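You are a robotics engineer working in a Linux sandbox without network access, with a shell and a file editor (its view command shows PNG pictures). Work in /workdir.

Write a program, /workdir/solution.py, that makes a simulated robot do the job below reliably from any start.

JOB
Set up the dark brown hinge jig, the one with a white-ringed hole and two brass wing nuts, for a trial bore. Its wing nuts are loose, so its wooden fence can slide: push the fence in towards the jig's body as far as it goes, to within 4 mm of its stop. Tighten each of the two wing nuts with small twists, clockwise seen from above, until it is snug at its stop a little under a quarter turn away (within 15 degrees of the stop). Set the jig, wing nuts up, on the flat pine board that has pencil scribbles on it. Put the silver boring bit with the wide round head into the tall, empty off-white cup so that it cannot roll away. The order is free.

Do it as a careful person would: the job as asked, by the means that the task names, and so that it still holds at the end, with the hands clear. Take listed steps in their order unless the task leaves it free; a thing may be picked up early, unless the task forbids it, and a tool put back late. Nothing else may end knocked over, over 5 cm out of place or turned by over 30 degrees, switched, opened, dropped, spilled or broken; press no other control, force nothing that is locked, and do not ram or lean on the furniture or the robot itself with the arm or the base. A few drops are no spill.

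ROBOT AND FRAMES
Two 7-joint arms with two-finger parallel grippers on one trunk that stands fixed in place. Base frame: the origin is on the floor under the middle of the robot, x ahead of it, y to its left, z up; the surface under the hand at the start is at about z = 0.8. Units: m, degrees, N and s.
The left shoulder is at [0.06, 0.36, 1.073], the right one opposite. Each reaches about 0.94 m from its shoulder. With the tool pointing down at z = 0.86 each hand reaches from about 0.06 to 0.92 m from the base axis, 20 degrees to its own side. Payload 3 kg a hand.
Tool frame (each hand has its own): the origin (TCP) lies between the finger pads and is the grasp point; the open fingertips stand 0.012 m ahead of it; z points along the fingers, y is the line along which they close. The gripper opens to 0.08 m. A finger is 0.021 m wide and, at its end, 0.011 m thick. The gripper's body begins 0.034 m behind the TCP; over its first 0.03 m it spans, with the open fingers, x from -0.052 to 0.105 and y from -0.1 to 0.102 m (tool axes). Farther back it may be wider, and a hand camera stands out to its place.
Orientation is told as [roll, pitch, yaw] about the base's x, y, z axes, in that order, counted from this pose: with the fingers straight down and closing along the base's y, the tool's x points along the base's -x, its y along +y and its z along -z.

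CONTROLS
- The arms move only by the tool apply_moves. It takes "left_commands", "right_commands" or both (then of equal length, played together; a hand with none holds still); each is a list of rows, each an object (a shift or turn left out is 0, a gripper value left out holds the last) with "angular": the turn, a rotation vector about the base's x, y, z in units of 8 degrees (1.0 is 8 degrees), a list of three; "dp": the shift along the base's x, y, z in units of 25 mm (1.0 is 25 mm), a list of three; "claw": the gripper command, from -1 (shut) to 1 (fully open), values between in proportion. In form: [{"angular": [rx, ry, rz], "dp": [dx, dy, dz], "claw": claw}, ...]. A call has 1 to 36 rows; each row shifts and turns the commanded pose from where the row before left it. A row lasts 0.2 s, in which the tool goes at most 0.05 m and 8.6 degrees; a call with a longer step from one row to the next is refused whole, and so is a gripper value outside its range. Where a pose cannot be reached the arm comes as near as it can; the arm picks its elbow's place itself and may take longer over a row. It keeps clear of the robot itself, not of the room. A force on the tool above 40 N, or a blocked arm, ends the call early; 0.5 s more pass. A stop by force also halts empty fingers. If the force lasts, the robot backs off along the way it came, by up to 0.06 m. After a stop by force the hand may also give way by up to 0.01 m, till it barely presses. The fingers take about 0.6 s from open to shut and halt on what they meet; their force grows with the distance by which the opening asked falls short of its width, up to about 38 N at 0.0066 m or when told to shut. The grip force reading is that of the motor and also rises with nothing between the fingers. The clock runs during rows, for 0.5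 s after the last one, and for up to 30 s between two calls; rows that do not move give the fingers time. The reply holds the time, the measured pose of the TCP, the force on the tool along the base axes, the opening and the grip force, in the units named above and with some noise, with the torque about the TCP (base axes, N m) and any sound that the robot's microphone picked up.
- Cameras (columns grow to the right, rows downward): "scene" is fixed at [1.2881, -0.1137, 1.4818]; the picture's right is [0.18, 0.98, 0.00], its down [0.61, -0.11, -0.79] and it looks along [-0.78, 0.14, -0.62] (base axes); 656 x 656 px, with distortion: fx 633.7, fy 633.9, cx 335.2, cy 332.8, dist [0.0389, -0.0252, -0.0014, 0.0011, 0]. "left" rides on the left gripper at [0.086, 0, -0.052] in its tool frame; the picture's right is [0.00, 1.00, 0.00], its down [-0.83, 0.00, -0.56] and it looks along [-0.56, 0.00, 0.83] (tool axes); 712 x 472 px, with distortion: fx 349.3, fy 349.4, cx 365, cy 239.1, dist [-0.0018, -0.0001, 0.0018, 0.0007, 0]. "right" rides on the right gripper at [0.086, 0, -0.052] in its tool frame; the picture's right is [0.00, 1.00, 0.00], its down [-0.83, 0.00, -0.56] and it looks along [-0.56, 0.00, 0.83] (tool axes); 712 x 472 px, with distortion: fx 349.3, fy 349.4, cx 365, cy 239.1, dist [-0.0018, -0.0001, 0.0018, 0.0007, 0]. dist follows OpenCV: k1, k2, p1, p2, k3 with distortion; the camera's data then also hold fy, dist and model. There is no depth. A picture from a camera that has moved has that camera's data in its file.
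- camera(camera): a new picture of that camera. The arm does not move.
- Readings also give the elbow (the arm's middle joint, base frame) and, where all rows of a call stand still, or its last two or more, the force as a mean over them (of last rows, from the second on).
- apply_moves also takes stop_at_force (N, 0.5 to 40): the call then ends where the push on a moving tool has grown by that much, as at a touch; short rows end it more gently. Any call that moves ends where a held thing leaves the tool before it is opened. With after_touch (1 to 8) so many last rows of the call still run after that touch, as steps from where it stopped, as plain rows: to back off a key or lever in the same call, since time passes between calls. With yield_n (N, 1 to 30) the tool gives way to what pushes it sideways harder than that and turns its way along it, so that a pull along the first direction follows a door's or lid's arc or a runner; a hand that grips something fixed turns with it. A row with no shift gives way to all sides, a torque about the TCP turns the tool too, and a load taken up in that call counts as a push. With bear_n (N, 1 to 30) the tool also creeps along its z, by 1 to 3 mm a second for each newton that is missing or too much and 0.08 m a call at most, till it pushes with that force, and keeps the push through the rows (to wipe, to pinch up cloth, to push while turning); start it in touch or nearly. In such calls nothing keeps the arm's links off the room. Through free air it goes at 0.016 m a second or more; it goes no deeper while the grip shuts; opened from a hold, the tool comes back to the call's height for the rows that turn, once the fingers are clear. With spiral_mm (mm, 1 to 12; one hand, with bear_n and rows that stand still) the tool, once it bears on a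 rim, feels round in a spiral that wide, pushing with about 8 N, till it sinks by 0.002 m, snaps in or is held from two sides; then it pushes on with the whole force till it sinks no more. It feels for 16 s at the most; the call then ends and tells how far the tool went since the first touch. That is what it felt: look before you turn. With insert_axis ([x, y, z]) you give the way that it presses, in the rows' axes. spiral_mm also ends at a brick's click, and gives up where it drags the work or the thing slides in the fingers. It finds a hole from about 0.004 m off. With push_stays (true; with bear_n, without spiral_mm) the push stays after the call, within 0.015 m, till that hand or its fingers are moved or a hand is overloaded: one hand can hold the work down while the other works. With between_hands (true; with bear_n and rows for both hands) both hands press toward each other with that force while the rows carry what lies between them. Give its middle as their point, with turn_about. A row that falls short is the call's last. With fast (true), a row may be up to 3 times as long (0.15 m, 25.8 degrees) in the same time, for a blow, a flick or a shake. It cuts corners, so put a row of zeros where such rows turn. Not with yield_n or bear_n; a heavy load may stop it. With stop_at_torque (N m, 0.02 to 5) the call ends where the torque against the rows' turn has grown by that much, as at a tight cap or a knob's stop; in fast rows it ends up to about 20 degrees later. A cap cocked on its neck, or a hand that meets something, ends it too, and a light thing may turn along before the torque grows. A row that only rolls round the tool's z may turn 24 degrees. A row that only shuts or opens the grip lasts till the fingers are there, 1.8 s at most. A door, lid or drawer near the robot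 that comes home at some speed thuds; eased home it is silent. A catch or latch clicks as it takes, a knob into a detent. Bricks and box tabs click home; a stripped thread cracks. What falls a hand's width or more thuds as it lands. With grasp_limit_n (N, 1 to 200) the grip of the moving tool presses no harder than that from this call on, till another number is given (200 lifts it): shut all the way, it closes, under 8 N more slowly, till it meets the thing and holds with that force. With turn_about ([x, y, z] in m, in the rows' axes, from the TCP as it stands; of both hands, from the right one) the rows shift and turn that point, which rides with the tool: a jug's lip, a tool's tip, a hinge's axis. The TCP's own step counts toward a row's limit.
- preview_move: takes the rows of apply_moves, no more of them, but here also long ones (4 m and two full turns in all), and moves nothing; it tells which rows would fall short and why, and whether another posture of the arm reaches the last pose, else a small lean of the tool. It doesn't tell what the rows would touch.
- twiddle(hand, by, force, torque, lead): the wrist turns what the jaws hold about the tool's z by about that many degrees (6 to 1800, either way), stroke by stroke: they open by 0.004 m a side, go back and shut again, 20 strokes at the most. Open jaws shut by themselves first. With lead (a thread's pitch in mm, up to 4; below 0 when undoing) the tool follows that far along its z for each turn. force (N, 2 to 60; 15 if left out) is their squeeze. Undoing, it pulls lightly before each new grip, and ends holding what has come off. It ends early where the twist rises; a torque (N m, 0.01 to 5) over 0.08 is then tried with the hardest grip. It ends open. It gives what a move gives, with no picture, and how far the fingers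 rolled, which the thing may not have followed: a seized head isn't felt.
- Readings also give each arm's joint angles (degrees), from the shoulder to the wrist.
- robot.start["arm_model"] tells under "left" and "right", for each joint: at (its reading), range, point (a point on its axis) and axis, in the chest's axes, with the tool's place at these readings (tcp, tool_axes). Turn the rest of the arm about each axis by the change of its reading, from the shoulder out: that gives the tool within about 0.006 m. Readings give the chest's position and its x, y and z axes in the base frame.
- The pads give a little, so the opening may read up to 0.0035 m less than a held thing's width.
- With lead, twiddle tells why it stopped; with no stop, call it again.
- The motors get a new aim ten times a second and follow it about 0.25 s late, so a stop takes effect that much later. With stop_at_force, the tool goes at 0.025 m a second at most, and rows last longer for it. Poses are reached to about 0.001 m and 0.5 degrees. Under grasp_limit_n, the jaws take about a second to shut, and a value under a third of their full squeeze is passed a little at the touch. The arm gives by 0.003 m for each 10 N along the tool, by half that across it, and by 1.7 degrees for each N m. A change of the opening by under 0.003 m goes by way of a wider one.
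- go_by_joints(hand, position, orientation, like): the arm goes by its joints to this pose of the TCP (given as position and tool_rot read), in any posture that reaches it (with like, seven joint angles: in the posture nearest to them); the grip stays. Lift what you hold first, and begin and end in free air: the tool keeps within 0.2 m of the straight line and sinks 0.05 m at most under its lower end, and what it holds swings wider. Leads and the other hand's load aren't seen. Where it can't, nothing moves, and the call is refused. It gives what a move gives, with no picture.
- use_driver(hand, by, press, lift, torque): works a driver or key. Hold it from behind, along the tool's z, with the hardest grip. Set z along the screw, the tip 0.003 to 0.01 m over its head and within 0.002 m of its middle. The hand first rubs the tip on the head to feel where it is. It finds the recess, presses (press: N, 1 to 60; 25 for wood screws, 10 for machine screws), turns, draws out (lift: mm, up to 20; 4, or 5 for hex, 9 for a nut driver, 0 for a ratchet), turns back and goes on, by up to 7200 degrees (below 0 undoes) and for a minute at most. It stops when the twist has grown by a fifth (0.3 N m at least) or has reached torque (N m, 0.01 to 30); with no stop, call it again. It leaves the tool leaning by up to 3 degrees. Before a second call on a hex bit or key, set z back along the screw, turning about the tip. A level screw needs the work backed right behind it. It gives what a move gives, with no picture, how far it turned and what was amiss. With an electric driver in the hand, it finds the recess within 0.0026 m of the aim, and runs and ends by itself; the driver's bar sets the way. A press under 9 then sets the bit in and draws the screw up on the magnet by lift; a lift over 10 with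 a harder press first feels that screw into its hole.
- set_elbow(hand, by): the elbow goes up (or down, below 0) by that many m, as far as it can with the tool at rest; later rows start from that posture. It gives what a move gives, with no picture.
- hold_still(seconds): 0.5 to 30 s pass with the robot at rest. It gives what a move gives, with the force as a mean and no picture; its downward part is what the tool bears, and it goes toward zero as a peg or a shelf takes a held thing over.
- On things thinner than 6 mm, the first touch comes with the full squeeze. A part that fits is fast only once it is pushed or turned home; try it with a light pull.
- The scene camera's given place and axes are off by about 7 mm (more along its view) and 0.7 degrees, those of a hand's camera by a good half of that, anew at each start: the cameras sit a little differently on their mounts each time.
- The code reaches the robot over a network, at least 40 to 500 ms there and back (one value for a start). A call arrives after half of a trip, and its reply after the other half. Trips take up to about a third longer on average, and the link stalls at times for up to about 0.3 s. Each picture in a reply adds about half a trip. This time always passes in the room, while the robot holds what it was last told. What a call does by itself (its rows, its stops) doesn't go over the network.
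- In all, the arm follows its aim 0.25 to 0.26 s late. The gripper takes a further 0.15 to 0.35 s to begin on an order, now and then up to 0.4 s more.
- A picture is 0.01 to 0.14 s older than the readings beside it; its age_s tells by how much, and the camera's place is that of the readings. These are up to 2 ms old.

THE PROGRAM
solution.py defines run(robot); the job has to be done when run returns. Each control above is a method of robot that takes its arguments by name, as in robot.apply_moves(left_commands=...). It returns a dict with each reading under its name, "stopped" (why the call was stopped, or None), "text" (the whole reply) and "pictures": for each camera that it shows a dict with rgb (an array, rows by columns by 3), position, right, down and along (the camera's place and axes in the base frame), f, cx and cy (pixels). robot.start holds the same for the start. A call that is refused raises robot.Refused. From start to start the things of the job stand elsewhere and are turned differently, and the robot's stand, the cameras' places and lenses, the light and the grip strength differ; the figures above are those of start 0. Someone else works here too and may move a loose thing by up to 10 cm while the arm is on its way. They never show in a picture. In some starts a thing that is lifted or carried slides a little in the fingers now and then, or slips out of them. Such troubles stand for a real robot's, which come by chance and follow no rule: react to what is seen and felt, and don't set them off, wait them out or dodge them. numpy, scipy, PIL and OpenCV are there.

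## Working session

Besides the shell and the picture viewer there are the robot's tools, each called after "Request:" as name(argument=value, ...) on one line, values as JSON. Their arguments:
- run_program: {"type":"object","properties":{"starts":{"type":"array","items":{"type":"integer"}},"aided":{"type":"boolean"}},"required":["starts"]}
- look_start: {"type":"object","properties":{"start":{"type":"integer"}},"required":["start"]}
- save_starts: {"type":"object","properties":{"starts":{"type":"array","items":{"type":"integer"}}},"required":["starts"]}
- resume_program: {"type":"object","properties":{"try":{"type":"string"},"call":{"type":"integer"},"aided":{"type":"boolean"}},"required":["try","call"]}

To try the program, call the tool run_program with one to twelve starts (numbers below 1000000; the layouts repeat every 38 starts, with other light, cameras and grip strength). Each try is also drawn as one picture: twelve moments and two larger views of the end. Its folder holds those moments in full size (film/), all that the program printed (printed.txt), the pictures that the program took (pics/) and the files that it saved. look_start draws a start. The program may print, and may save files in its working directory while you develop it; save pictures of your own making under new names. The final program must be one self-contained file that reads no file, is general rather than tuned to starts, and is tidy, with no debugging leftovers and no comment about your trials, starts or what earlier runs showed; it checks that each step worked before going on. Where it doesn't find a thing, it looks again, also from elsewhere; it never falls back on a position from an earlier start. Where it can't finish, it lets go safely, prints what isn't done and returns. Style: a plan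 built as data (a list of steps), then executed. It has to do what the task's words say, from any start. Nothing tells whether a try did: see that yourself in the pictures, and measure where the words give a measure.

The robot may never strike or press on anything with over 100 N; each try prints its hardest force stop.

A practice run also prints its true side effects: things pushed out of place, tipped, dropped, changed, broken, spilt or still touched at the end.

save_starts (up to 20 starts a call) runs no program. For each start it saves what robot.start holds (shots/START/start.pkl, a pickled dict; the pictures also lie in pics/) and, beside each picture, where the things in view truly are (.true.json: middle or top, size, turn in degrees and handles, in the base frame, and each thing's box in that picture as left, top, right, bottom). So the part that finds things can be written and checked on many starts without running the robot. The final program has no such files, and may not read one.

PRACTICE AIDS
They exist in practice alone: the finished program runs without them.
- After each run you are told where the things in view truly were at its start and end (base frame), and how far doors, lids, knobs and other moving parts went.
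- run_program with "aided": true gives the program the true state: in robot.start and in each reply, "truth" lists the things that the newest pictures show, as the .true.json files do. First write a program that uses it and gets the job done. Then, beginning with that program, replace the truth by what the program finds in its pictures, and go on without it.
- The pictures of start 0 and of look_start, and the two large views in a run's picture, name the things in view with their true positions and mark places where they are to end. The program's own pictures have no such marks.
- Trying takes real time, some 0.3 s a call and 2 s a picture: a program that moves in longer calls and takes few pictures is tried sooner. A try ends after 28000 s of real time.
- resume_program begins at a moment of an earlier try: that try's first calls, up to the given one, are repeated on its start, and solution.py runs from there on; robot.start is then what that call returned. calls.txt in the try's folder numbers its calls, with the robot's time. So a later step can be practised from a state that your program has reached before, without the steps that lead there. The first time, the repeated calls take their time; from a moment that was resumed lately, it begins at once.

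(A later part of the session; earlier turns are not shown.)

Request:
run_program(starts=[339,340,341,342,343])

```text
start 339: the program ran to its end; ended at 647 s after 278 calls; force stops 0; side effects: none; picture: runs/047_start339/film.png
truly, at the start (base frame, m): jig fence middle [0.93, 0.247, 0.813], slid to 0.02 (shut 0.0, open 0.02); jig right wing cam middle [0.98, 0.304, 0.833], turned to 80.0 degrees (shut 0.0, open 80.0); jig left wing cam middle [0.88, 0.304, 0.833], turned to 80.0 degrees (shut 0.0, open 80.0); hinge boring jig middle [0.93, 0.323, 0.812], turned 0.0 degrees; pencil-marked pine board middle [0.464, 0.145, 0.809], turned 180.0 degrees; hinge cup bit middle [0.442, -0.149, 0.818], turned 130.0 degrees; mixing cup middle [0.453, 0.484, 0.845], turned -25.0 degrees; steel nail middle [0.565, 0.41, 0.846], slid to 0.0 (shut -0.012, open 0.02); left long clamp screw handle middle [0.651, -0.018, 0.852], turned to 0.0 degrees (shut -3888.0, open 216.0); pine block with nails middle [0.565, 0.47, 0.819], turned -90.0 degrees; copper nail middle [0.565, 0.54, 0.846], slid to 0.0 (shut -0.012, open 0.02); left long clamp clutch tab middle [0.689, 0.017, 0.853], turned to -0.0 degrees (shut 0.0, open 9.0); left long clamp sliding jaw middle [0.704, 0.034, 0.853], slid to 0.8765 (shut 0.068, open 1.0); left long clamp swivel pad middle [0.758, -0.024, 0.852], slid to 0.0 (shut -0.027, open 0.002)
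truly, at the end (base frame, m): jig fence middle [0.461, 0.091, 0.832], slid to 0.0 (shut 0.0, open 0.02); jig right wing cam middle [0.516, 0.12, 0.852], turned to 2.2 degrees (shut 0.0, open 80.0); jig left wing cam middle [0.417, 0.134, 0.852], turned to 2.6 degrees (shut 0.0, open 80.0); hinge boring jig middle [0.469, 0.146, 0.831], turned -8.0 degrees; pencil-marked pine board middle [0.464, 0.145, 0.809], turned 180.0 degrees; hinge cup bit middle [0.451, 0.478, 0.844], turned -94.0 degrees; mixing cup middle [0.453, 0.484, 0.845], turned -25.0 degrees; battery pack middle [0.524, -0.656, 0.826], turned -90.0 degrees; brass screw middle [0.555, -0.84, 0.85], turned to 0.0 degrees (shut -1800.0, open 2520.0); pine scrap middle [0.56, 0.7, 0.809], turned -120.0 degrees; copper nail middle [0.565, 0.54, 0.846], slid to 0.0 (shut -0.012, open 0.02); driver trigger middle [0.624, -0.672, 0.826], slid to -0.0 (shut 0.0, open 0.008); cordless driver middle [0.618, -0.66, 0.826], turned -90.0 degrees; pine block with screws middle [0.555, -0.9, 0.819], turned -90.0 degrees
truly, parts that move: jig fence slides from 0 (shut) to 20 (open) mm: 20 at the start, -0 to 20 on the way, 0 at the end; jig right wing cam turns from 0 (shut) to 80 (open) degrees: 80 at the start, 2.2 to 80 on the way, 2.2 at the end; jig left wing cam turns from 0 (shut) to 80 (open) degrees: 80 at the start, 2.6 to 80 on the way, 2.6 at the end; steel nail slides from -12 (shut) to 20 (open) mm: 0 at the start, 0 to 0 on the way, 0 at the end; left long clamp screw handle turns from -3888 (shut) to 216 (open) degrees: 0 at the start, 0 to 0 on the way, 0 at the end; copper nail slides from -12 (shut) to 20 (open) mm: 0 at the start, 0 to 0 on the way, 0 at the end; left long clamp clutch tab turns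 from 0 (shut) to 9 (open) degrees: -0 at the start, -0 to -0 on the way, -0 at the end; left long clamp sliding jaw slides from 68 (shut) to 1000 (open) mm: 876.5 at the start, 876.5 to 876.5 on the way, 876.5 at the end
Done: the boring bit is in the cup; the jig is on the board with its fence in; the first wing nut is snug; the second wing nut is snug.

start 340: the program ran to its end; ended at 812 s after 318 calls; force stops 0; side effects: none; picture: runs/047_start340/film.png
truly, at the start (base frame, m): jig fence middle [0.848, 0.044, 0.813], slid to 0.02 (shut 0.0, open 0.02); jig right wing cam middle [0.861, 0.119, 0.833], turned to 80.0 degrees (shut 0.0, open 80.0); jig left wing cam middle [0.775, 0.067, 0.833], turned to 80.0 degrees (shut 0.0, open 80.0); hinge boring jig middle [0.808, 0.109, 0.812], turned 31.0 degrees; pencil-marked pine board middle [0.504, -0.105, 0.809], turned 110.0 degrees; hinge cup bit middle [0.366, -0.132, 0.818], turned 117.0 degrees; mixing cup middle [0.375, 0.39, 0.845], turned -150.0 degrees; steel nail middle [0.565, 0.26, 0.846], slid to 0.0 (shut -0.012, open 0.02); left long clamp screw handle middle [0.651, -0.168, 0.852], turned to 0.0 degrees (shut -3888.0, open 216.0); left long clamp clutch tab middle [0.689, -0.133, 0.853], turned to -0.0 degrees (shut 0.0, open 9.0); pine block with nails middle [0.565, 0.32, 0.819], turned -90.0 degrees; copper nail middle [0.565, 0.39, 0.846], slid to 0.0 (shut -0.012, open 0.02); left long clamp sliding jaw middle [0.704, -0.116, 0.853], slid to 0.8765 (shut 0.068, open 1.0); sander switch middle [0.705, 0.359, 0.857], slid to 0.0 (shut 0.0, open 0.016); left long clamp swivel pad middle [0.758, -0.174, 0.852], slid to 0.0 (shut -0.027, open 0.002); cordless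 palm sander middle [0.74, 0.366, 0.855], turned -90.0 degrees
truly, at the end (base frame, m): jig fence middle [0.419, -0.067, 0.832], slid to 0.0 (shut 0.0, open 0.02); jig right wing cam middle [0.466, -0.108, 0.852], turned to 3.3 degrees (shut 0.0, open 80.0); jig left wing cam middle [0.445, -0.01, 0.852], turned to 1.5 degrees (shut 0.0, open 80.0); hinge boring jig middle [0.474, -0.055, 0.831], turned -78.0 degrees; pencil-marked pine board middle [0.504, -0.105, 0.809], turned 110.0 degrees; hinge cup bit middle [0.377, 0.384, 0.844], turned -67.0 degrees; mixing cup middle [0.375, 0.39, 0.845], turned -150.0 degrees; battery pack middle [0.524, -0.806, 0.826], turned -90.0 degrees; pine scrap middle [0.59, -0.68, 0.809], turned -20.0 degrees; pine scrap middle [0.56, 0.55, 0.809], turned -120.0 degrees
truly, parts that move: jig fence slides from 0 (shut) to 20 (open) mm: 20 at the start, -0 to 20 on the way, 0 at the end; jig right wing cam turns from 0 (shut) to 80 (open) degrees: 80 at the start, 3.3 to 80 on the way, 3.3 at the end; jig left wing cam turns from 0 (shut) to 80 (open) degrees: 80 at the start, 1.5 to 80 on the way, 1.5 at the end; steel nail slides from -12 (shut) to 20 (open) mm: 0 at the start, 0 to 0 on the way, 0 at the end; left long clamp screw handle turns from -3888 (shut) to 216 (open) degrees: 0 at the start, 0 to 0 on the way, -0 at the end; left long clamp clutch tab turns from 0 (shut) to 9 (open) degrees: -0 at the start, -0 to -0 on the way, -0 at the end; copper nail slides from -12 (shut) to 20 (open) mm: 0 at the start, 0 to 0 on the way, 0 at the end; left long clamp sliding jaw slides from 68 (shut) to 1000 (open) mm: 876.5 at the start, 876.5 to 876.5 on the way, 876.5 at the end
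Setback: the jig did not come down on the board.
Setback: the jig did not come down on the board.
Done: the boring bit is in the cup; the jig is on the board with its fence in; the first wing nut is snug; the second wing nut is snug.

start 341: the program ran to its end; ended at 697 s after 262 calls; force stops 0; side effects: none; picture: runs/047_start341/film.png
truly, at the start (base frame, m): jig fence middle [0.91, 0.142, 0.813], slid to 0.02 (shut 0.0, open 0.02); jig right wing cam middle [0.886, 0.214, 0.833], turned to 80.0 degrees (shut 0.0, open 80.0); jig left wing cam middle [0.835, 0.128, 0.833], turned to 80.0 degrees (shut 0.0, open 80.0); hinge boring jig middle [0.844, 0.181, 0.812], turned 59.0 degrees; pencil-marked pine board middle [0.437, 0.177, 0.809], turned -99.0 degrees; hinge cup bit middle [0.341, -0.27, 0.818], turned -71.0 degrees; mixing cup middle [0.289, 0.296, 0.845], turned 7.0 degrees; left long clamp screw handle middle [0.651, -0.118, 0.852], turned to 0.0 degrees (shut -3888.0, open 216.0); left long clamp clutch tab middle [0.689, -0.083, 0.853], turned to -0.0 degrees (shut 0.0, open 9.0); left long clamp sliding jaw middle [0.704, -0.066, 0.853], slid to 0.8765 (shut 0.068, open 1.0); left long clamp swivel pad middle [0.758, -0.124, 0.852], slid to 0.0 (shut -0.027, open 0.002); corner block middle [0.834, -0.134, 0.838], turned -90.0 degrees; steel nail middle [0.565, 0.31, 0.846], slid to 0.0 (shut -0.012, open 0.02); copper nail middle [0.565, 0.44, 0.846], slid to 0.0 (shut -0.012, open 0.02); pine block with nails middle [0.565, 0.37, 0.819], turned -90.0 degrees; right long clamp screw handle middle [0.656, -0.427, 0.852], turned to -0.0 degrees (shut -3024.0, open 1080.0)
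truly, at the end (base frame, m): jig fence middle [0.388, 0.188, 0.832], slid to 0.0 (shut 0.0, open 0.02); jig right wing cam middle [0.412, 0.13, 0.852], turned to -0.0 degrees (shut 0.0, open 80.0); jig left wing cam middle [0.436, 0.227, 0.852], turned to 2.6 degrees (shut 0.0, open 80.0); hinge boring jig middle [0.443, 0.174, 0.831], turned -104.0 degrees; pencil-marked pine board middle [0.437, 0.177, 0.809], turned -99.0 degrees; hinge cup bit middle [0.286, 0.29, 0.844], turned -109.0 degrees; mixing cup middle [0.289, 0.296, 0.845], turned 7.0 degrees; battery pack middle [0.524, -0.756, 0.826], turned -90.0 degrees; pine scrap middle [0.56, 0.6, 0.809], turned -120.0 degrees; pine scrap middle [0.59, -0.63, 0.809], turned -20.0 degrees; driver trigger middle [0.624, -0.772, 0.826], slid to -0.0 (shut 0.0, open 0.008); brass screw middle [0.555, -0.94, 0.85], turned to 0.0 degrees (shut -1800.0, open 2520.0); cordless driver middle [0.618, -0.76, 0.826], turned -90.0 degrees
truly, parts that move: jig fence slides from 0 (shut) to 20 (open) mm: 20 at the start, -0 to 20 on the way, 0 at the end; jig right wing cam turns from 0 (shut) to 80 (open) degrees: 80 at the start, -0 to 80 on the way, -0 at the end; jig left wing cam turns from 0 (shut) to 80 (open) degrees: 80 at the start, 2.6 to 80 on the way, 2.6 at the end; left long clamp screw handle turns from -3888 (shut) to 216 (open) degrees: 0 at the start, 0 to 0 on the way, 0 at the end; left long clamp clutch tab turns from 0 (shut) to 9 (open) degrees: -0 at the start, -0 to -0 on the way, -0 at the end; left long clamp sliding jaw slides from 68 (shut) to 1000 (open) mm: 876.5 at the start, 876.5 to 876.5 on the way, 876.5 at the end; left long clamp swivel pad slides from -27 (shut) to 2 (open) mm: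 0 at the start, 0 to 0 on the way, 0 at the end; steel nail slides from -12 (shut) to 20 (open) mm: 0 at the start, 0 to 0 on the way, 0 at the end
Done: the boring bit is in the cup; the jig is on the board with its fence in; the first wing nut is snug; the second wing nut is snug.

start 342: the program ran to its end; ended at 605 s after 281 calls; force stops 0; side effects: none; picture: runs/047_start342/film.png
truly, at the start (base frame, m): jig fence middle [0.864, 0.129, 0.813], slid to 0.02 (shut 0.0, open 0.02); jig right wing cam middle [0.808, 0.077, 0.833], turned to 80.0 degrees (shut 0.0, open 80.0); jig left wing cam middle [0.907, 0.066, 0.833], turned to 80.0 degrees (shut 0.0, open 80.0); hinge boring jig middle [0.855, 0.053, 0.812], turned 174.0 degrees; pencil-marked pine board middle [0.355, 0.015, 0.809], turned 121.0 degrees; hinge cup bit middle [0.528, -0.166, 0.818], turned 145.0 degrees; mixing cup middle [0.475, 0.229, 0.845], turned -168.0 degrees; left long clamp screw handle middle [0.701, -0.218, 0.852], turned to 0.0 degrees (shut -3888.0, open 216.0); left long clamp clutch tab middle [0.739, -0.183, 0.853], turned to -0.0 degrees (shut 0.0, open 9.0); left long clamp sliding jaw middle [0.753, -0.166, 0.853], slid to 0.8765 (shut 0.068, open 1.0); steel nail middle [0.615, 0.21, 0.846], slid to 0.0 (shut -0.012, open 0.02); copper nail middle [0.615, 0.34, 0.846], slid to 0.0 (shut -0.012, open 0.02); pine block with nails middle [0.615, 0.27, 0.819], turned -90.0 degrees; left long clamp swivel pad middle [0.808, -0.224, 0.852], slid to 0.0 (shut -0.027, open 0.002); sander switch middle [0.755, 0.309, 0.857], slid to 0.0 (shut 0.0, open 0.016); cordless palm sander middle [0.79, 0.316, 0.855], turned -90.0 degrees
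truly, at the end (base frame, m): jig fence middle [0.312, -0.01, 0.832], slid to 0.0 (shut 0.0, open 0.02); jig right wing cam middle [0.368, -0.039, 0.852], turned to 2.4 degrees (shut 0.0, open 80.0); jig left wing cam middle [0.324, 0.051, 0.852], turned to 0.0 degrees (shut 0.0, open 80.0); hinge boring jig middle [0.363, 0.015, 0.831], turned -64.0 degrees; pencil-marked pine board middle [0.355, 0.015, 0.809], turned 121.0 degrees; hinge cup bit middle [0.471, 0.223, 0.844], turned -110.0 degrees; mixing cup middle [0.475, 0.229, 0.845], turned -168.0 degrees; battery pack middle [0.574, -0.856, 0.826], turned -90.0 degrees
truly, parts that move: jig fence slides from 0 (shut) to 20 (open) mm: 20 at the start, -0 to 20 on the way, 0 at the end; jig right wing cam turns from 0 (shut) to 80 (open) degrees: 80 at the start, 2.4 to 80 on the way, 2.4 at the end; jig left wing cam turns from 0 (shut) to 80 (open) degrees: 80 at the start, -0 to 80 on the way, 0 at the end; left long clamp screw handle turns from -3888 (shut) to 216 (open) degrees: 0 at the start, 0 to 0 on the way, 0 at the end; left long clamp clutch tab turns from 0 (shut) to 9 (open) degrees: -0 at the start, -0 to -0 on the way, -0 at the end; left long clamp sliding jaw slides from 68 (shut) to 1000 (open) mm: 876.5 at the start, 876.5 to 876.5 on the way, 876.5 at the end; steel nail slides from -12 (shut) to 20 (open) mm: 0 at the start, 0 to 0 on the way, 0 at the end; copper nail slides from -12 (shut) to 20 (open) mm: 0 at the start, 0 to 0 on the way, 0 at the end
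Done: the boring bit is in the cup; the jig is on the board with its fence in; the first wing nut is snug; the second wing nut is snug.

start 343: the program ran to its end; ended at 668 s after 306 calls; force stops 0; side effects: none; picture: runs/047_start343/film.png
truly, at the start (base frame, m): jig fence middle [0.784, 0.172, 0.813], slid to 0.02 (shut 0.0, open 0.02); jig right wing cam middle [0.708, 0.174, 0.833], turned to 80.0 degrees (shut 0.0, open 80.0); jig left wing cam middle [0.772, 0.097, 0.833], turned to 80.0 degrees (shut 0.0, open 80.0); hinge boring jig middle [0.725, 0.123, 0.812], turned 129.0 degrees; pencil-marked pine board middle [0.49, 0.054, 0.809], turned 112.0 degrees; hinge cup bit middle [0.258, -0.237, 0.818], turned -9.0 degrees; mixing cup middle [0.391, 0.337, 0.845], turned 44.0 degrees; steel nail middle [0.565, 0.31, 0.846], slid to 0.0 (shut -0.012, open 0.02); copper nail middle [0.565, 0.44, 0.846], slid to 0.0 (shut -0.012, open 0.02); pine block with nails middle [0.565, 0.37, 0.819], turned -90.0 degrees; sander switch middle [0.705, 0.409, 0.857], slid to 0.0 (shut 0.0, open 0.016); cordless palm sander middle [0.74, 0.417, 0.855], turned -90.0 degrees; left long clamp screw handle middle [0.651, -0.118, 0.852], turned to 0.0 degrees (shut -3888.0, open 216.0); battery pack middle [0.74, 0.483, 0.866], turned -90.0 degrees; left long clamp clutch tab middle [0.689, -0.083, 0.853], turned to -0.0 degrees (shut 0.0, open 9.0); left long clamp sliding jaw middle [0.704, -0.066, 0.853], slid to 0.8765 (shut 0.068, open 1.0)
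truly, at the end (base frame, m): jig fence middle [0.546, 0.07, 0.832], slid to 0.0 (shut 0.0, open 0.02); jig right wing cam middle [0.502, 0.113, 0.852], turned to 2.3 degrees (shut 0.0, open 80.0); jig left wing cam middle [0.517, 0.014, 0.852], turned to 7.8 degrees (shut 0.0, open 80.0); hinge boring jig middle [0.491, 0.061, 0.831], turned 99.0 degrees; pencil-marked pine board middle [0.49, 0.054, 0.809], turned 112.0 degrees; hinge cup bit middle [0.385, 0.335, 0.844], turned -157.0 degrees; mixing cup middle [0.391, 0.337, 0.845], turned 44.0 degrees; battery pack middle [0.525, -0.756, 0.826], turned -90.0 degrees; pine scrap middle [0.59, -0.63, 0.809], turned -20.0 degrees; driver trigger middle [0.625, -0.772, 0.826], slid to -0.0 (shut 0.0, open 0.008); brass screw middle [0.555, -0.94, 0.85], turned to 0.0 degrees (shut -1800.0, open 2520.0); cordless driver middle [0.618, -0.76, 0.826], turned -90.0 degrees
truly, parts that move: jig fence slides from 0 (shut) to 20 (open) mm: 20 at the start, -0 to 20 on the way, 0 at the end; jig right wing cam turns from 0 (shut) to 80 (open) degrees: 80 at the start, 2.3 to 80 on the way, 2.3 at the end; jig left wing cam turns from 0 (shut) to 80 (open) degrees: 80 at the start, 7.8 to 80 on the way, 7.8 at the end; steel nail slides from -12 (shut) to 20 (open) mm: 0 at the start, 0 to 0 on the way, 0 at the end; copper nail slides from -12 (shut) to 20 (open) mm: 0 at the start, 0 to 0 on the way, 0 at the end; sander switch slides from 0 (shut) to 16 (open) mm: 0 at the start, 0 to 0 on the way, 0 at the end; left long clamp screw handle turns from -3888 (shut) to 216 (open) degrees: 0 at the start, 0 to 0 on the way, 0 at the end; left long clamp clutch tab turns from 0 (shut) to 9 (open) degrees: -0 at the start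, -0 to -0 on the way, -0 at the end
Done: the boring bit is in the cup; the jig is on the board with its fence in; the first wing nut is snug; the second wing nut is snug.
```

View /workdir/runs/047_start340/film.png

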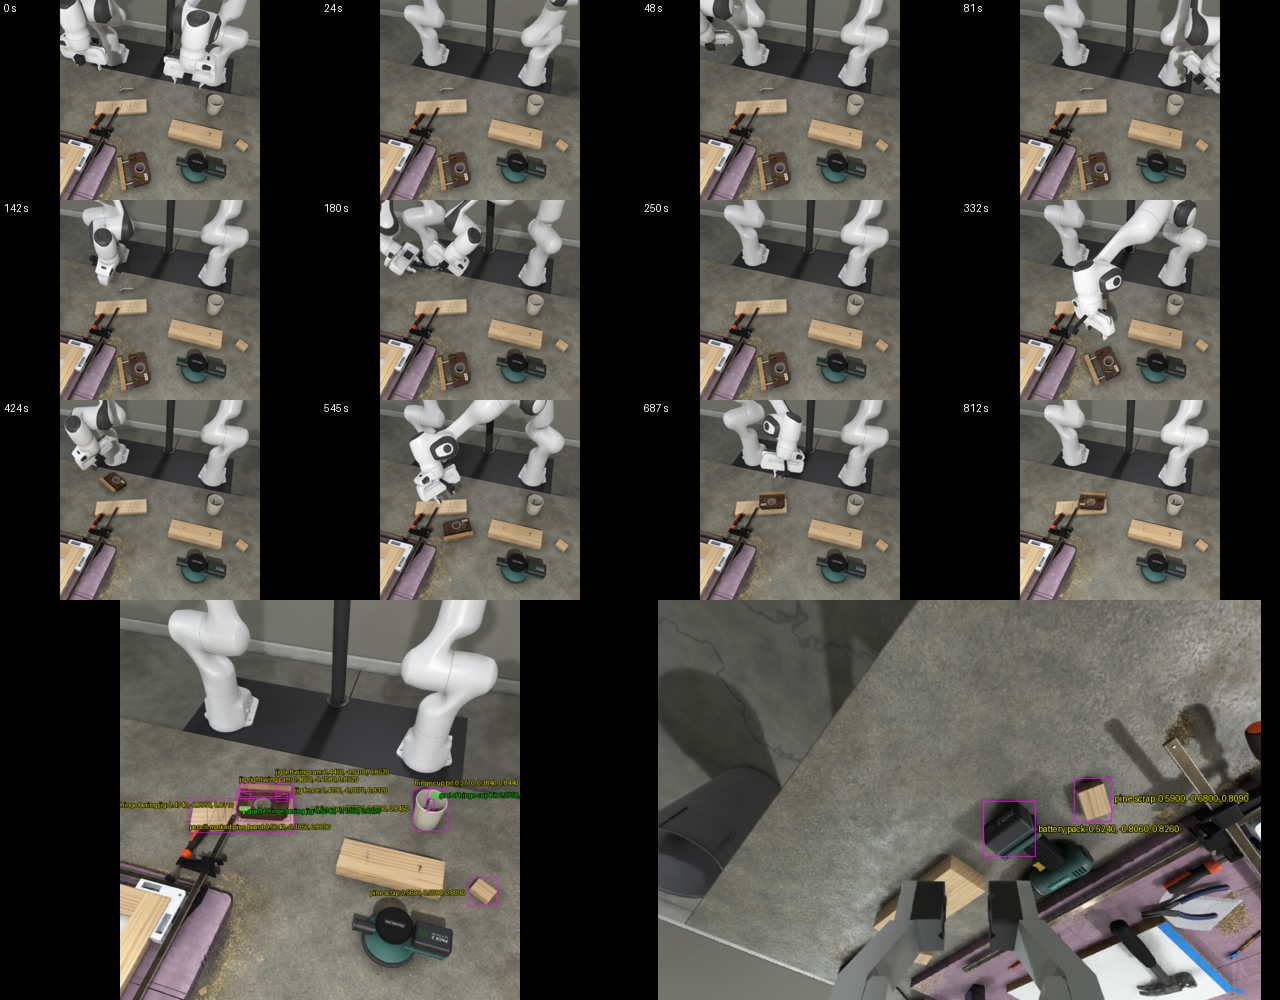

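```bash
cd /workdir; ls runs/047_start340/film; awk '$2>300 && $2<680' runs/047_start340/calls.txt | awk '{printf "%s:%d%s ",$1,$2,substr($4,1,1)}'; echo; for r in runs/*_start{36,74,112,150,188}; do [ -f $r/full.txt ] && { echo $r; grep "choose the scrib\|TROUBLE" $r/full.txt | cut -c1-100; }; done 2>/dev/null | tail -24
```

```text
00_0s.png
01_24s.png
02_48s.png
03_81s.png
04_142s.png
05_180s.png
06_250s.png
07_332s.png
08_424s.png
09_545s.png
10_687s.png
11_812s.png
123:300a 124:303g 125:304h 126:304c 127:307g 128:309h 129:309c 130:314g 131:315h 132:315c 133:332a 134:334g 135:336a 136:337h 137:337c 138:342a 139:344a 140:345a 141:347a 142:349a 143:351a 144:352a 145:354a 146:357a 147:373a 148:376g 149:378h 150:378c 151:381a 152:385g 153:388a 154:399a 155:402a 156:403a 157:406a 158:408a 159:412g 160:414g 161:415h 162:416c 163:418g 164:419h 165:420c 166:424g 167:425h 168:426c 169:431g 170:432h 171:433c 172:435g 173:436h 174:436c 175:439g 176:441h 177:441c 178:464g 179:466a 180:470g 181:472a 182:473h 183:473c 184:478a 185:480a 186:481a 187:483a 188:485a 189:487a 190:488a 191:490a 192:493a 193:505a 194:509g 195:510h 196:511c 197:514a 198:517g 199:520a 200:530a 201:535a 202:537a 203:539a 204:541a 205:543g 206:545h 207:545c 208:548g 209:549h 210:549c 211:552g 212:553h 213:554c 214:561g 215:564g 216:566h 217:566c 218:569g 219:570h 220:570c 221:574g 222:575h 223:575c 224:592a 225:596g 226:597a 227:599h 228:599c 229:604a 230:606a 231:607a 232:609a 233:611a 234:612a 235:614a 236:616a 237:620a 238:635a 239:638g 240:639h 241:640c 242:644a 243:645a 244:648a 245:649a 246:653g 247:655g 248:656h 249:657c 250:659g 251:661h 252:661c 253:665g 254:667h 255:667c 
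runs/036_start188
133 TROUBLE the fingers are 0 mm apart, so they do not hold the boring bit
208 TROUBLE the boring bit slipped out of the left hand
416 TROUBLE the boring bit is nowhere to be seen
559  choose the scribbled board [42] of (54,) 1.12 first 7.28
586 TROUBLE the jig did not come down on the board
664  choose the scribbled board [39] of (54,) 0.27 first 3.89
683 TROUBLE the jig did not come down on the board
959  choose the scribbled board [28] of (54,) 2.05 first 7.43
1343 TROUBLE the boring bit is nowhere to be seen
runs/037_start188
602  choose the scribbled board [52] of (72,) 0.55 first 4.88
629 TROUBLE the jig did not come down on the board
710  choose the scribbled board [56] of (72,) 0.25 first 4.14
```

```bash
cd /workdir && md5sum solution.py && wc -l solution.py && python3 -m py_compile solution.py && echo compiled && grep -nE "open\(|pickle|truth|imwrite|np\.save|np\.load|start [0-9]|trial|TODO|debug" solution.py; grep -n "print(" solution.py; ls; ls tries 2>/dev/null | tail -5
```

```text
c68d95648f927bd6cdae80b8377ed2ad  solution.py
1589 solution.py
compiled
1:"""Sets up the hinge jig for a trial bore and puts the boring bit into the cup.
312:    def open(self, opening):
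330:        self.open(self.opening + play)
1248:        arm.open(BIT_OPENING)
1278:    taker.open(0.034)
1288:    giver.open(0.045)
1435:    arm.open(0)
1460:    arm.open(pinch_opening(gap))
1471:    arm.open(arm.opening + 0.01)
1519:    arm.open(0.024)
1531:        arm.open(0.016)
632:def jig_footprint(gap, z):
638:    return np.vstack([jig_footprint(gap, 0.0), jig_footprint(gap, 0.026)] + blades)
967:            print(f"Setback: {trouble}.")
1351:    costs = relief.clash(carried(jig_footprint(0, 0.011), origins, axes))
1362:    footprints = placed(jig_footprint(gap, 0.012), sight.pose) + shifts[:, None]
1412:        footprint = placed(jig_footprint(fence_gap(*sight), 0.006), sight.pose)
1587:        print(f"Not done: {goal}.")
1589:        print("Done: " + "; ".join(step.goal for step in PLAN) + ".")
__pycache__
build.sh
dev
full.txt
pics
runs
shots
solution.py
src
start0
```

```bash
cd /workdir && cat src/g_actions.py
```

```text
# ---------------------------------------------------------------------------------------------------- carrying

def dip(load):
    """By how many degrees a held bit's shank points the way of the fingers."""
    return np.degrees(np.arctan2(load.axes[2, 0], np.hypot(*load.axes[:2, 0])))


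def hangs(load):
    return dip(load) < -60


def carry(arm, relief, place, rot, floor):
    """Lifts what the hand holds and takes it to above a pose, no lower than floor.

    It goes by the way that lets it stay lowest, or high over everything if that way is out of reach or blocked.
    """
    start, change = angles_of(arm.rot), wrap(angles_of(rot) - angles_of(arm.rot))
    detours, long_way = mesh(np.linspace(-0.2, 0.2, 9), (0, 1)).T
    changes = change - np.outer(long_way, (360 * np.sign(change[0]), 0, 0))
    across = np.cross(UP, place - arm.place) / (apart(place, arm.place) + 0.02)
    shape = np.vstack([arm.load.points, gripper_shape(arm.opening)])
    bows = np.outer(detours, across)
    path = [(at_height(arm.place + share * (place - arm.place) + bows * np.sin(np.pi * share), 0.0),
             tool(*(start + share * changes).T)) for share in np.linspace(0, 1, 25)]
    needs = np.maximum([relief.needs(carried(shape, *pose)) + 0.015 for pose in path], floor)
    levels = np.array([needs[max(k - 3, 0):k + 4].max(0) for k in range(0, 25, 3)])
    levels[0] = np.maximum(levels[0], arm.place[2])
    path = [(at_height(places, level), rots) for (places, rots), level in zip(path[::3], levels)]
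    costs = arm.effort(*path, from_here=True)[1] + 20 * levels.mean(0) + 2 * np.abs(detours)
    costs += 0.002 * np.abs(changes[:, 0])
    if np.isfinite(costs.min()):
        k = costs.argmin()
        arm.creep(path[0][0][k], arm.rot, 14)
        arm.glide(*[(places[k], rots[k]) for places, rots in path[1:]], stop_at_force=10)
        if not arm.stopped and apart(arm.place, place) < 0.008:
            return
    arm.feel(at_height(arm.place, TRAVEL), arm.rot, 14)
    arm.jump(at_height(place, TRAVEL + 0.08), rot)
    arm.creep(at_height(place, needs[-1].max()), rot)


def set_aside(bench, arm, next_arm=None):
    """Sets what the hand holds down on bare table; a bit so that the next arm can take it well."""
    load, relief = arm.load, bench.relief()
    x, y, yaw = mesh(np.arange(0.36, 0.7, 0.04), np.arange(-0.56, 0.57, 0.04), range(0, 360, 60)).T
    rots = tool(yaw)
    if load.thing is BIT and not hangs(load):
        tip = np.clip(BIT.rests[0].pitch - dip(load), -25, 25) * unit(np.cross(load.axes[:, 0], UP))
        rots = rots @ Rotation.from_rotvec(tip, degrees=True).as_matrix()
    places = np.c_[x, y, TABLE - (rots[:, 2] @ load.points.T).min(1)]
    costs = 100 * relief.uneven(places, 0.09) + relief.clash(carried(gripper_shape(0.04), places, rots))
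    costs += 5 * apart(places, arm.place)
    best = np.argsort(costs)[:300]
    places, rots, costs = places[best], rots[best], costs[best]
    joints, effort = arm.effort((places, rots))
    costs += effort + 0.1 * np.abs(joints[:, 6] - arm.joints[6])
    if next_arm:
        costs += 2 * next_arm.effort((places, tool(heading(rots @ load.axes[:, 0]))))[1]
    k = bench.cheapest(costs, "a bare spot")
    carry(arm, relief, places[k], rots[k], places[k][2] + 0.02)
    put_down(bench, arm)


def put_down(bench, arm):
    """Lowers what the hand holds until it touches, and lets go."""
    load = arm.load
    arm.feel(at_height(arm.place, TABLE + 0.008), arm.rot, 4)
    bench.disturb(load.thing, arm.place + arm.rot @ load.offset)
    arm.let_go()


def free_hands(bench):
    """After a setback: leaves both hands empty and clear of the bench; an empty one first makes way for the other."""
    for arm in sorted(bench.arms, key=Arm.holds):
        other = bench.other(arm)
        for way in (set_aside, set_aside, put_down):
            if arm.holds() and not other.holds():
                bench.attempt(way, bench, arm)
        if arm.load:
            bench.disturb(arm.load.thing, at_height(arm.place, bench.hunches[arm.load.thing.name][2]))
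        if arm.load or arm.place[2] < TRAVEL - 0.01 or np.linalg.norm(arm.place - other.place) < 0.15:
            arm.let_go()
        if other.holds():
            bench.attempt(arm.park)


# ----------------------------------------------------------------------------------------------------- the bit

SHANK_NECK, SHANK_END = 0.0175, 0.0615  # where the giving and the taking hand hold the bit
SHANK_WIDTH, HEAD_WIDTH = (0.006, 0.0115), (0.008, 0.017)
BIT_OPENING = 0.026


def bit_grips(pose):
    """Ways to take the bit: the hand's places and angles, and how far up the shank each is (below 0: the head)."""
    if standing(pose):
        ways = mesh([SHANK_END], range(0, 360, 30), [0], [0])
    else:
        ways = mesh((SHANK_NECK, 0.04, SHANK_END), (0, 180), (0, -15, 8, 25), (0, -12, 12))
        if abs(pose[4]) < 20:
            ways = np.vstack([ways, mesh([-0.007], (90, 270), (0, -20, 20, 35, 48), [0])])
    alongs, angles = ways[:, 0], ways[:, 1:] + (pose[3], 0, 0)
    spots, rots = placed(np.outer(alongs, (1, 0, 0)), pose), tool(*angles.T)
    lowest = carried(gripper_shape(BIT_OPENING)[:16], spots, rots)[..., 2].min(1)
    backs = np.maximum(np.maximum(spots[:, 2] - 0.0112, TABLE + 0.002) - lowest, 0)
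    backs[alongs < 0] = FINGERTIP + 0.0065
    return spots - rots[:, :, 2] * backs[:, None], angles, alongs


def over_cup(cup, z, rots):
    """The hand's place at the level z with the bit's shank over the middle of the cup."""
    return at_height(cup[:3] - 0.03 * rots[..., 2], z)


def ways_into_cup(arm, cup):
    """For each yaw and lean of the hand: its rotation, the joints above the cup, and the cost."""
    yaws, leans = mesh(range(0, 360, 30), (0, -8, 8, -15, 15)).T
    rots = tool(yaws, leans)
    joints, effort = arm.effort((over_cup(cup, 1.03, rots), rots), (over_cup(cup, 0.87, rots), rots))
    return rots, joints, effort + 0.05 * np.abs(leans)


def pick_up_bit(bench):
    """Takes a lying bit by the neck, with the shank's end free for the other hand, or a standing one by that end.

    Where no such grip can be had, the bit is first laid down elsewhere.
    """
    for _ in range(3):
        cup, pose = bench.find(CUP).pose, bench.find(BIT).pose
        at_cup = np.array([ways_into_cup(arm, cup)[2].min() for arm in bench.arms])
        if not np.isfinite(at_cup.min()):
            raise Trouble(f"no hand reaches into {CUP.name}")
        relief = bench.relief(placed(outline(BIT), pose))
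        places, angles, alongs = bit_grips(pose)
        rots, dips = tool(*angles.T), pose[4] - angles[:, 1]
        handy = standing(pose) | (alongs == SHANK_NECK) & (angles[:, 0] == pose[3]) & (-5 < dips) & (dips < 30)
        costs = 0.04 * np.abs(angles[:, 1:]).sum(1) + 0.5 * (alongs < 0) + 8 * np.abs(alongs - SHANK_NECK)
        costs += 2 * relief.clash(carried(gripper_shape(BIT_OPENING + 0.004), places + 0.003 * UP, rots))
        efforts = [arm.effort((places + 0.14 * UP, rots), (places, rots)) for arm in bench.arms]
        direct = np.where(handy, at_cup[::1 if standing(pose) else -1, None], np.inf)
        detour = 2.5 + at_cup.min()
        a, k = bench.cheapest(costs + [effort for _, effort in efforts] + np.minimum(direct, detour), BIT.name)
        arm = bench.arms[a]
        bench.other(arm).park()
        arm.open(BIT_OPENING)
        arm.jump(places[k] + 0.14 * UP, rots[k], efforts[a][0][k])
        arm.move((places[k] + 0.09 * UP, rots[k]))
        bench.disturb(BIT)
        arm.creep(places[k] + 0.035 * UP, rots[k])
        arm.creep(places[k], rots[k])
        arm.shut(*HEAD_WIDTH if alongs[k] < 0 else SHANK_WIDTH, BIT.name)
        arm.take(BIT, pose[:3], frame(pose), outline(BIT))
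        bench.disturb(BIT, pose[:3])
        if direct[a, k] < detour:
            return
        set_aside(bench, arm, bench.arms[at_cup.argmin() if standing(pose) else at_cup.argmax()])
    raise Trouble("the bit does not come to lie where it can be taken well")


def hand_over_bit(bench):
    """Holds the shank up at a slant for the other hand to take along its length, so that the bit hangs head down."""
    giver = bench.holder()
    taker, load = bench.other(giver), giver.load
    if hangs(load):
        return
    slant, relief = 48, bench.relief(carried(load.points, giver.place, giver.rot))
    giving = tool(90 * taker.side, 2 - slant - dip(load))
    taking = tool(0, 0, taker.side * (slant - 90))
    shank = -taking[:, 2]
    spots = mesh(np.arange(0.36, 0.57, 0.04), np.arange(-0.24, 0.25, 0.04), [0.94])
    costs = giver.effort((spots, giving))[1] + 2 * relief.uneven(spots, 0.06)
    costs += taker.effort((spots + 0.17 * shank, taking), (spots + 0.05 * shank, taking))[1]
    costs += 20 * np.maximum(relief.needs(carried(gripper_shape(0.01), spots, giving)), 0) + apart(spots, giver.place)
    spot = spots[bench.cheapest(costs, "a place to hand the bit over")]
    taker.open(0.034)
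    carry(giver, relief, spot, giving, spot[2])
    neck = giver.place + giver.rot @ (load.offset + SHANK_NECK * load.axes[:, 0])
    end = neck + (SHANK_END - SHANK_NECK) * shank
    taker.jump(end + 0.12 * shank, taking)
    taker.move((end + 0.035 * shank, taking))
    giver.call(giver.robot.hold_still, seconds=0.5)
    taker.creep(end, taking, 4)
    taker.shut(*SHANK_WIDTH, "the bit's shank")
    taker.take(BIT, taker.place - SHANK_END * shank, taker.rot @ turn(0, 90), outline(BIT))
    giver.open(0.045)
    giver.move((giver.place - 0.08 * giver.rot[:, 2], giver.rot))
    taker.move((taker.place + 0.07 * shank, taking))
    giver.park()


def lower_bit_into_cup(bench):
    arm = bench.holder()
    for _ in range(3):
        cup = bench.find(CUP).pose
        rots, joints, costs = ways_into_cup(arm, cup)
        k = bench.cheapest(costs, CUP.name)
        arm.jump(over_cup(cup, 1.03, rots[k]), rots[k], joints[k])
        cup = bench.glance(arm, CUP)
        if cup is not None:
            break
    else:
        raise Trouble("the cup is not where it was seen")
    arm.move((over_cup(cup, CUP_RIM + 0.105, rots[k]), rots[k]))
    arm.feel(over_cup(cup, 0.863, rots[k]), rots[k], 3)
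    if not arm.stopped or arm.place[2] > CUP_RIM + 0.025:
        bench.disturb(CUP)
        raise Trouble("the bit did not come down on the cup's bottom")
    bench.disturb(CUP)
    bench.disturb(BIT, at_height(cup, TABLE + 0.02))
    arm.let_go()


def bit_is_in_cup(bench):
    """Whether the bit was last at the cup, and the cup now shows something inside."""
    cup = bench.find(CUP)
    return BIT.name in bench.hunches and apart(bench.hunches[BIT.name], cup.pose) < 0.13 and clutter_in_cup(*cup) > 0.2


# ----------------------------------------------------------------------------------------------------- the jig

HOOKS = [(0.0, 0.003, 0.024), (0.0, -0.054, 0.025)]  # the hole, and the gap between the body and the fence
HOOK_ANGLES = mesh(range(0, 360, 15), (0, 10, 20, 28))
PINCH = np.array([0.0, -0.042, 0.019])  # the hand's place in the jig's frame while it holds the fence in
PINCH_WIDTH = (0.05, 0.057)
# The hand's lean, and the y and z of the fingertip that goes into the hole.
PINCH_PATH = [(-8, -0.004, 0.034), (-8, -0.004, 0.018), (-8, -0.016, 0.018), (0, -0.016, 0.018), (0, -0.016, 0.007)]


def pinch_opening(gap):
    return min(0.08, 0.0625 + gap)


def pinch_path(pose, gap, flip):
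    """The hand's poses while one finger hooks into the hole, the other comes down outside the fence, and both sink."""
    path = []
    for lean, y, z in PINCH_PATH:
        axes = frame(pose) @ turn(0, 0, lean)
        path.append((placed((0, y, z), pose) - axes @ (0, pinch_opening(gap) / 2, -FINGERTIP), axes @ tool(flip)))
    return path


def seats(arm, relief, board, flip):
    """Ways to set the jig on the board with the hand turned by flip on it: its poses, joints and costs."""
    ways = mesh((0, 180), np.linspace(-0.06, 0.06, 9), (0.005, -0.005, -0.014, 0.017))
    axes = turn(board[3] + ways[:, 0])
    origins = at_height(board, BOARD_TOP) + (axes @ np.c_[ways[:, 1:], np.zeros(len(ways))][..., None])[..., 0]
    places, rots = origins + axes @ PINCH, axes @ tool(flip)
    costs = relief.clash(carried(jig_footprint(0, 0.011), origins, axes))
    costs += relief.clash(carried(gripper_shape(0.064)[16:], places, rots))
    costs += 12 * np.abs(ways[:, 1]) + 50 * np.abs(ways[:, 2] - 0.005)
    joints, effort = arm.effort((places, rots))
    return places, rots, joints, costs + effort


def pinch_options(bench, relief, shifts):
    """For each arm, flip and shift of the jig: the joints above it, and the cost of taking it to the board."""
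    sight, board = bench.find(JIG), bench.find(BOARD).pose
    gap, joints, costs = fence_gap(*sight), [], []
    footprints = placed(jig_footprint(gap, 0.012), sight.pose) + shifts[:, None]
    hemmed_in = 0.5 * relief.hits(footprints) + 20 * np.maximum(relief.needs(footprints) - 0.01, 0)
    for arm, flip in itertools.product(bench.arms, (0, 180)):
        (above, leaning), *_, (down, level) = pinch_path(sight.pose, gap, flip)
        above, down = above + shifts, down + shifts
        first, effort = arm.effort((above + 0.13 * UP, leaning), (down, leaning), (down, level))
        clash = relief.clash(carried(gripper_shape(pinch_opening(gap)), down, level))
        joints.append(first)
        costs.append(effort + clash + hemmed_in + seats(arm, relief, board, flip)[3].min())
    return np.reshape(joints, (2, 2, -1, 7)), np.reshape(costs, (2, 2, -1))


def jig_relief(bench):
    bench.find(BOARD)
    sight = bench.find(JIG)
    return bench.relief(placed(jig_bulk(fence_gap(*sight)), sight.pose))


def hook_places(pose):
    """The hand's place for each hook and each of its angles."""
    depths = 0.011 - 0.00015 * HOOK_ANGLES[:, 1:]
    return placed(HOOKS, pose)[:, None] + tool(*HOOK_ANGLES.T)[:, :, 2] * (depths - FINGERTIP)


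def hooks_that_draw(sight, shifts):
    """For each shift and hook: the hole draws the jig any way, the fence only if it is out and goes first."""
    leads = shifts @ frame(sight.pose)[:, 1] < -0.75 * np.linalg.norm(shifts, axis=-1)
    return np.stack([np.ones_like(leads), leads & (fence_gap(*sight) > 0.016)], -1)


def hook_options(bench, relief, shift):
    """For each arm, hook and angle of the hand: the joints above the jig, and the cost of drawing it along."""
    hooks, rots, joints, costs = hook_places(bench.find(JIG).pose), tool(*HOOK_ANGLES.T), [], []
    for arm, (h, places) in itertools.product(bench.arms, enumerate(hooks)):
        aboves = at_height(places - 0.04 * rots[:, :, 2], TRAVEL)
        first, effort = arm.effort((aboves, rots), (places, rots), (places + shift, rots))
        clash = sum(relief.clash(carried(gripper_shape(0), places + part, rots)) for part in np.linspace(0, shift, 5))
        joints.append(first)
        costs.append(effort + 0.4 * clash + 0.015 * HOOK_ANGLES[:, 1] + 0.8 * h)
    return np.reshape(joints, (2, 2, -1, 7)), np.reshape(costs, (2, 2, -1))


def slide_jig_clear(bench):
    """Slides the jig over the table until it can be pinched: within reach, and clear of other things."""
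    ways = mesh(range(0, 360, 15), (0.025, 0.05, 0.075, 0.1, 0.13, 0.16, 0.2))
    shifts = np.vstack([np.zeros(3), turn(ways[:, 0])[:, :, 0] * ways[:, 1:]])
    for _ in range(4):
        relief, sight = jig_relief(bench), bench.find(JIG)
        if sight.pose[2] > TABLE + 0.004:
            return
        footprint = placed(jig_footprint(fence_gap(*sight), 0.006), sight.pose)
        hits = np.array([relief.clash(footprint + share * shifts[:, None]) for share in np.linspace(0, 1, 13)])
        lengths = np.linalg.norm(shifts, axis=1)
        costs = np.maximum(np.diff(hits, axis=0), 0).sum(0) + np.where(lengths > 0, 0.8 + 4 * lengths, 0)
        far = np.min([apart(sight.pose[:3] + shifts, arm.chain.shoulder) for arm in bench.arms], 0)
        costs += np.minimum(pinch_options(bench, relief, shifts)[1].min((0, 1)), 30 * far)
        reached = np.isfinite(hook_options(bench, relief, shifts[0])[1]).any((0, 2))
        costs[(lengths > 0) & ~(hooks_that_draw(sight, shifts) & reached).any(1)] = np.inf
        shift = shifts[bench.cheapest(costs, JIG.name)]
        if not shift.any():
            return
        drag_jig(bench, relief, shift)


def drag_jig(bench, relief, shift):
    """Hooks the shut fingers into the jig and draws it along."""
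    shift = shift + 0.006 * unit(shift)
    joints, costs = hook_options(bench, relief, shift)
    costs[:, ~hooks_that_draw(bench.find(JIG), shift)] = np.inf
    a, h, k = bench.cheapest(costs, JIG.name)
    arm, rot = bench.arms[a], tool(*HOOK_ANGLES[k])
    back = -0.04 * rot[:, 2]
    bench.other(arm).park()
    arm.open(0)
    arm.jump(at_height(hook_places(bench.find(JIG).pose)[h, k] + back, TRAVEL), rot, joints[a, h, k])
    pose = bench.confirm(arm, JIG)
    place = hook_places(pose)[h, k]
    bench.disturb(JIG)
    arm.move((at_height(place + back, 0.92), rot))
    arm.creep(place + back, rot)
    arm.creep(place, rot)
    arm.feel(place + shift, rot, 10)
    bench.disturb(JIG, pose[:3] + (arm.place - place) * LEVEL)
    arm.glide((arm.place + back, rot), pace=0.008)
    arm.rise()


def push_fence_in(bench):
    """Pinches the fence against the body, one finger in the hole; the same grip then carries the jig."""
    relief, sight = jig_relief(bench), bench.find(JIG)
    gap = fence_gap(*sight)
    if gap > 0.004 and min(wing_slack(wing, *sight) for wing in WINGS) < 30:
        raise Trouble("a wing nut already locks the fence")
    joints, costs = pinch_options(bench, relief, np.zeros((1, 3)))
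    a, f, _ = k = bench.cheapest(costs, JIG.name)
    arm, flip = bench.arms[a], 180 * f
    above, leaning = pinch_path(sight.pose, gap, flip)[0]
    bench.other(arm).park()
    arm.open(pinch_opening(gap))
    arm.jump(above + 0.13 * UP, leaning, joints[k])
    arm.move((above + 0.08 * UP, leaning))
    pose = bench.confirm(arm, JIG)
    above, inside, hooked, astride, down = pinch_path(pose, gap, flip)
    bench.disturb(JIG)
    arm.creep(*above)
    arm.creep(*inside)
    arm.glide(hooked, pace=0.005)
    arm.creep(*astride, 8)
    arm.shut(*PINCH_WIDTH, "the fence at its stop")
    arm.open(arm.opening + 0.01)
    arm.creep(*down, 8)
    arm.shut(*PINCH_WIDTH, JIG.name)
    axes = arm.rot @ tool(flip).T
    arm.take(JIG, arm.place - axes @ PINCH, axes, jig_bulk(0))


def set_jig_on_board(bench):
    arm = bench.holder()
    load = arm.load
    relief = bench.relief(placed(jig_bulk(0.02), bench.hunches[JIG.name]))
    for _ in range(3):
        places, rots, joints, costs = seats(arm, relief, bench.find(BOARD).pose, 180 * (load.axes[1, 1] < 0))
        k = bench.cheapest(costs + 0.1 * np.abs(joints[:, 6] - arm.joints[6]), BOARD.name)
        carry(arm, relief, places[k], rots[k], places[k][2] + 0.025)
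        if not bench.board_moved(arm):
            break
    arm.feel(places[k] - 0.01 * UP, rots[k], 6)
    if not arm.stopped or arm.place[2] > places[k][2] + 0.016:
        bench.disturb(BOARD)
        raise (Touch if arm.stopped else Trouble)("the jig did not come down on the board")
    bench.disturb(JIG, at_height(arm.place + arm.rot @ load.offset, BOARD_TOP), heading(arm.rot @ load.axes[:, 0]))
    arm.let_go(0.01)


def fence_is_in(bench):
    return fence_gap(*bench.find(JIG)) <= 0.003


def jig_is_on_board(bench):
    pose, board = bench.find(JIG).pose, bench.find(BOARD).pose
    along, across, _ = np.abs((pose[:3] - board[:3]) @ frame(board))
    return abs(pose[2] - BOARD_TOP) < 0.004 and np.abs(pose[4:]).max() < 3 and along < 0.075 and across < 0.025


def tighten(wing, bench):
    """Small twists with a fresh grip for each; the last one presses down, so that the nut turns and not the jig."""
    if not fence_is_in(bench):
        raise Trouble("the fence has to be in before the wing nuts are tightened")
    relief, sight = jig_relief(bench), bench.find(JIG)
    slack, grip = wing_slack(wing, *sight), wing.pivot + 0.0465 * UP
    place, blades = placed(grip, sight.pose), wing.stop + slack + np.array([0, 180])
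    path = [(place, tool(sight.pose[3] + blades - twist)) for twist in np.linspace(0, slack + 8, 5)]
    costs = sum(relief.clash(carried(gripper_shape(0.02), *pose)) for pose in path)
    efforts = [arm.effort((place + 0.12 * UP, path[0][1]), *path) for arm in bench.arms]
    a, k = bench.cheapest([costs + effort for _, effort in efforts], "the wing nut")
    arm = bench.arms[a]
    bench.other(arm).park()
    arm.open(0.024)
    arm.jump(place + 0.12 * UP, path[0][1][k], efforts[a][0][k])
    pose = bench.confirm(arm, JIG)
    place, yaw = placed(grip, pose), pose[3] + blades[k]
    bench.disturb(JIG)
    arm.move((place + 0.05 * UP, tool(yaw)))
    arm.creep(place, tool(yaw))
    while slack > 36:
        twist = min(25, slack - 25)
        arm.shut(0.002, 0.007, "the wing nut's blade")
        slack, yaw = slack - twist, yaw - twist
        arm.glide((place, tool(yaw)), swing=5)
        arm.open(0.016)
    arm.shut(0.002, 0.007, "the wing nut's blade")
    arm.play([{}] * 3 + [{"angular": [0, 0, -(slack + 2) / 8 / 8]}] * 8, bear_n=20)
    arm.let_go(0.012)


def is_snug(wing, bench):
    return wing_slack(wing, *bench.find(JIG)) <= 8
```

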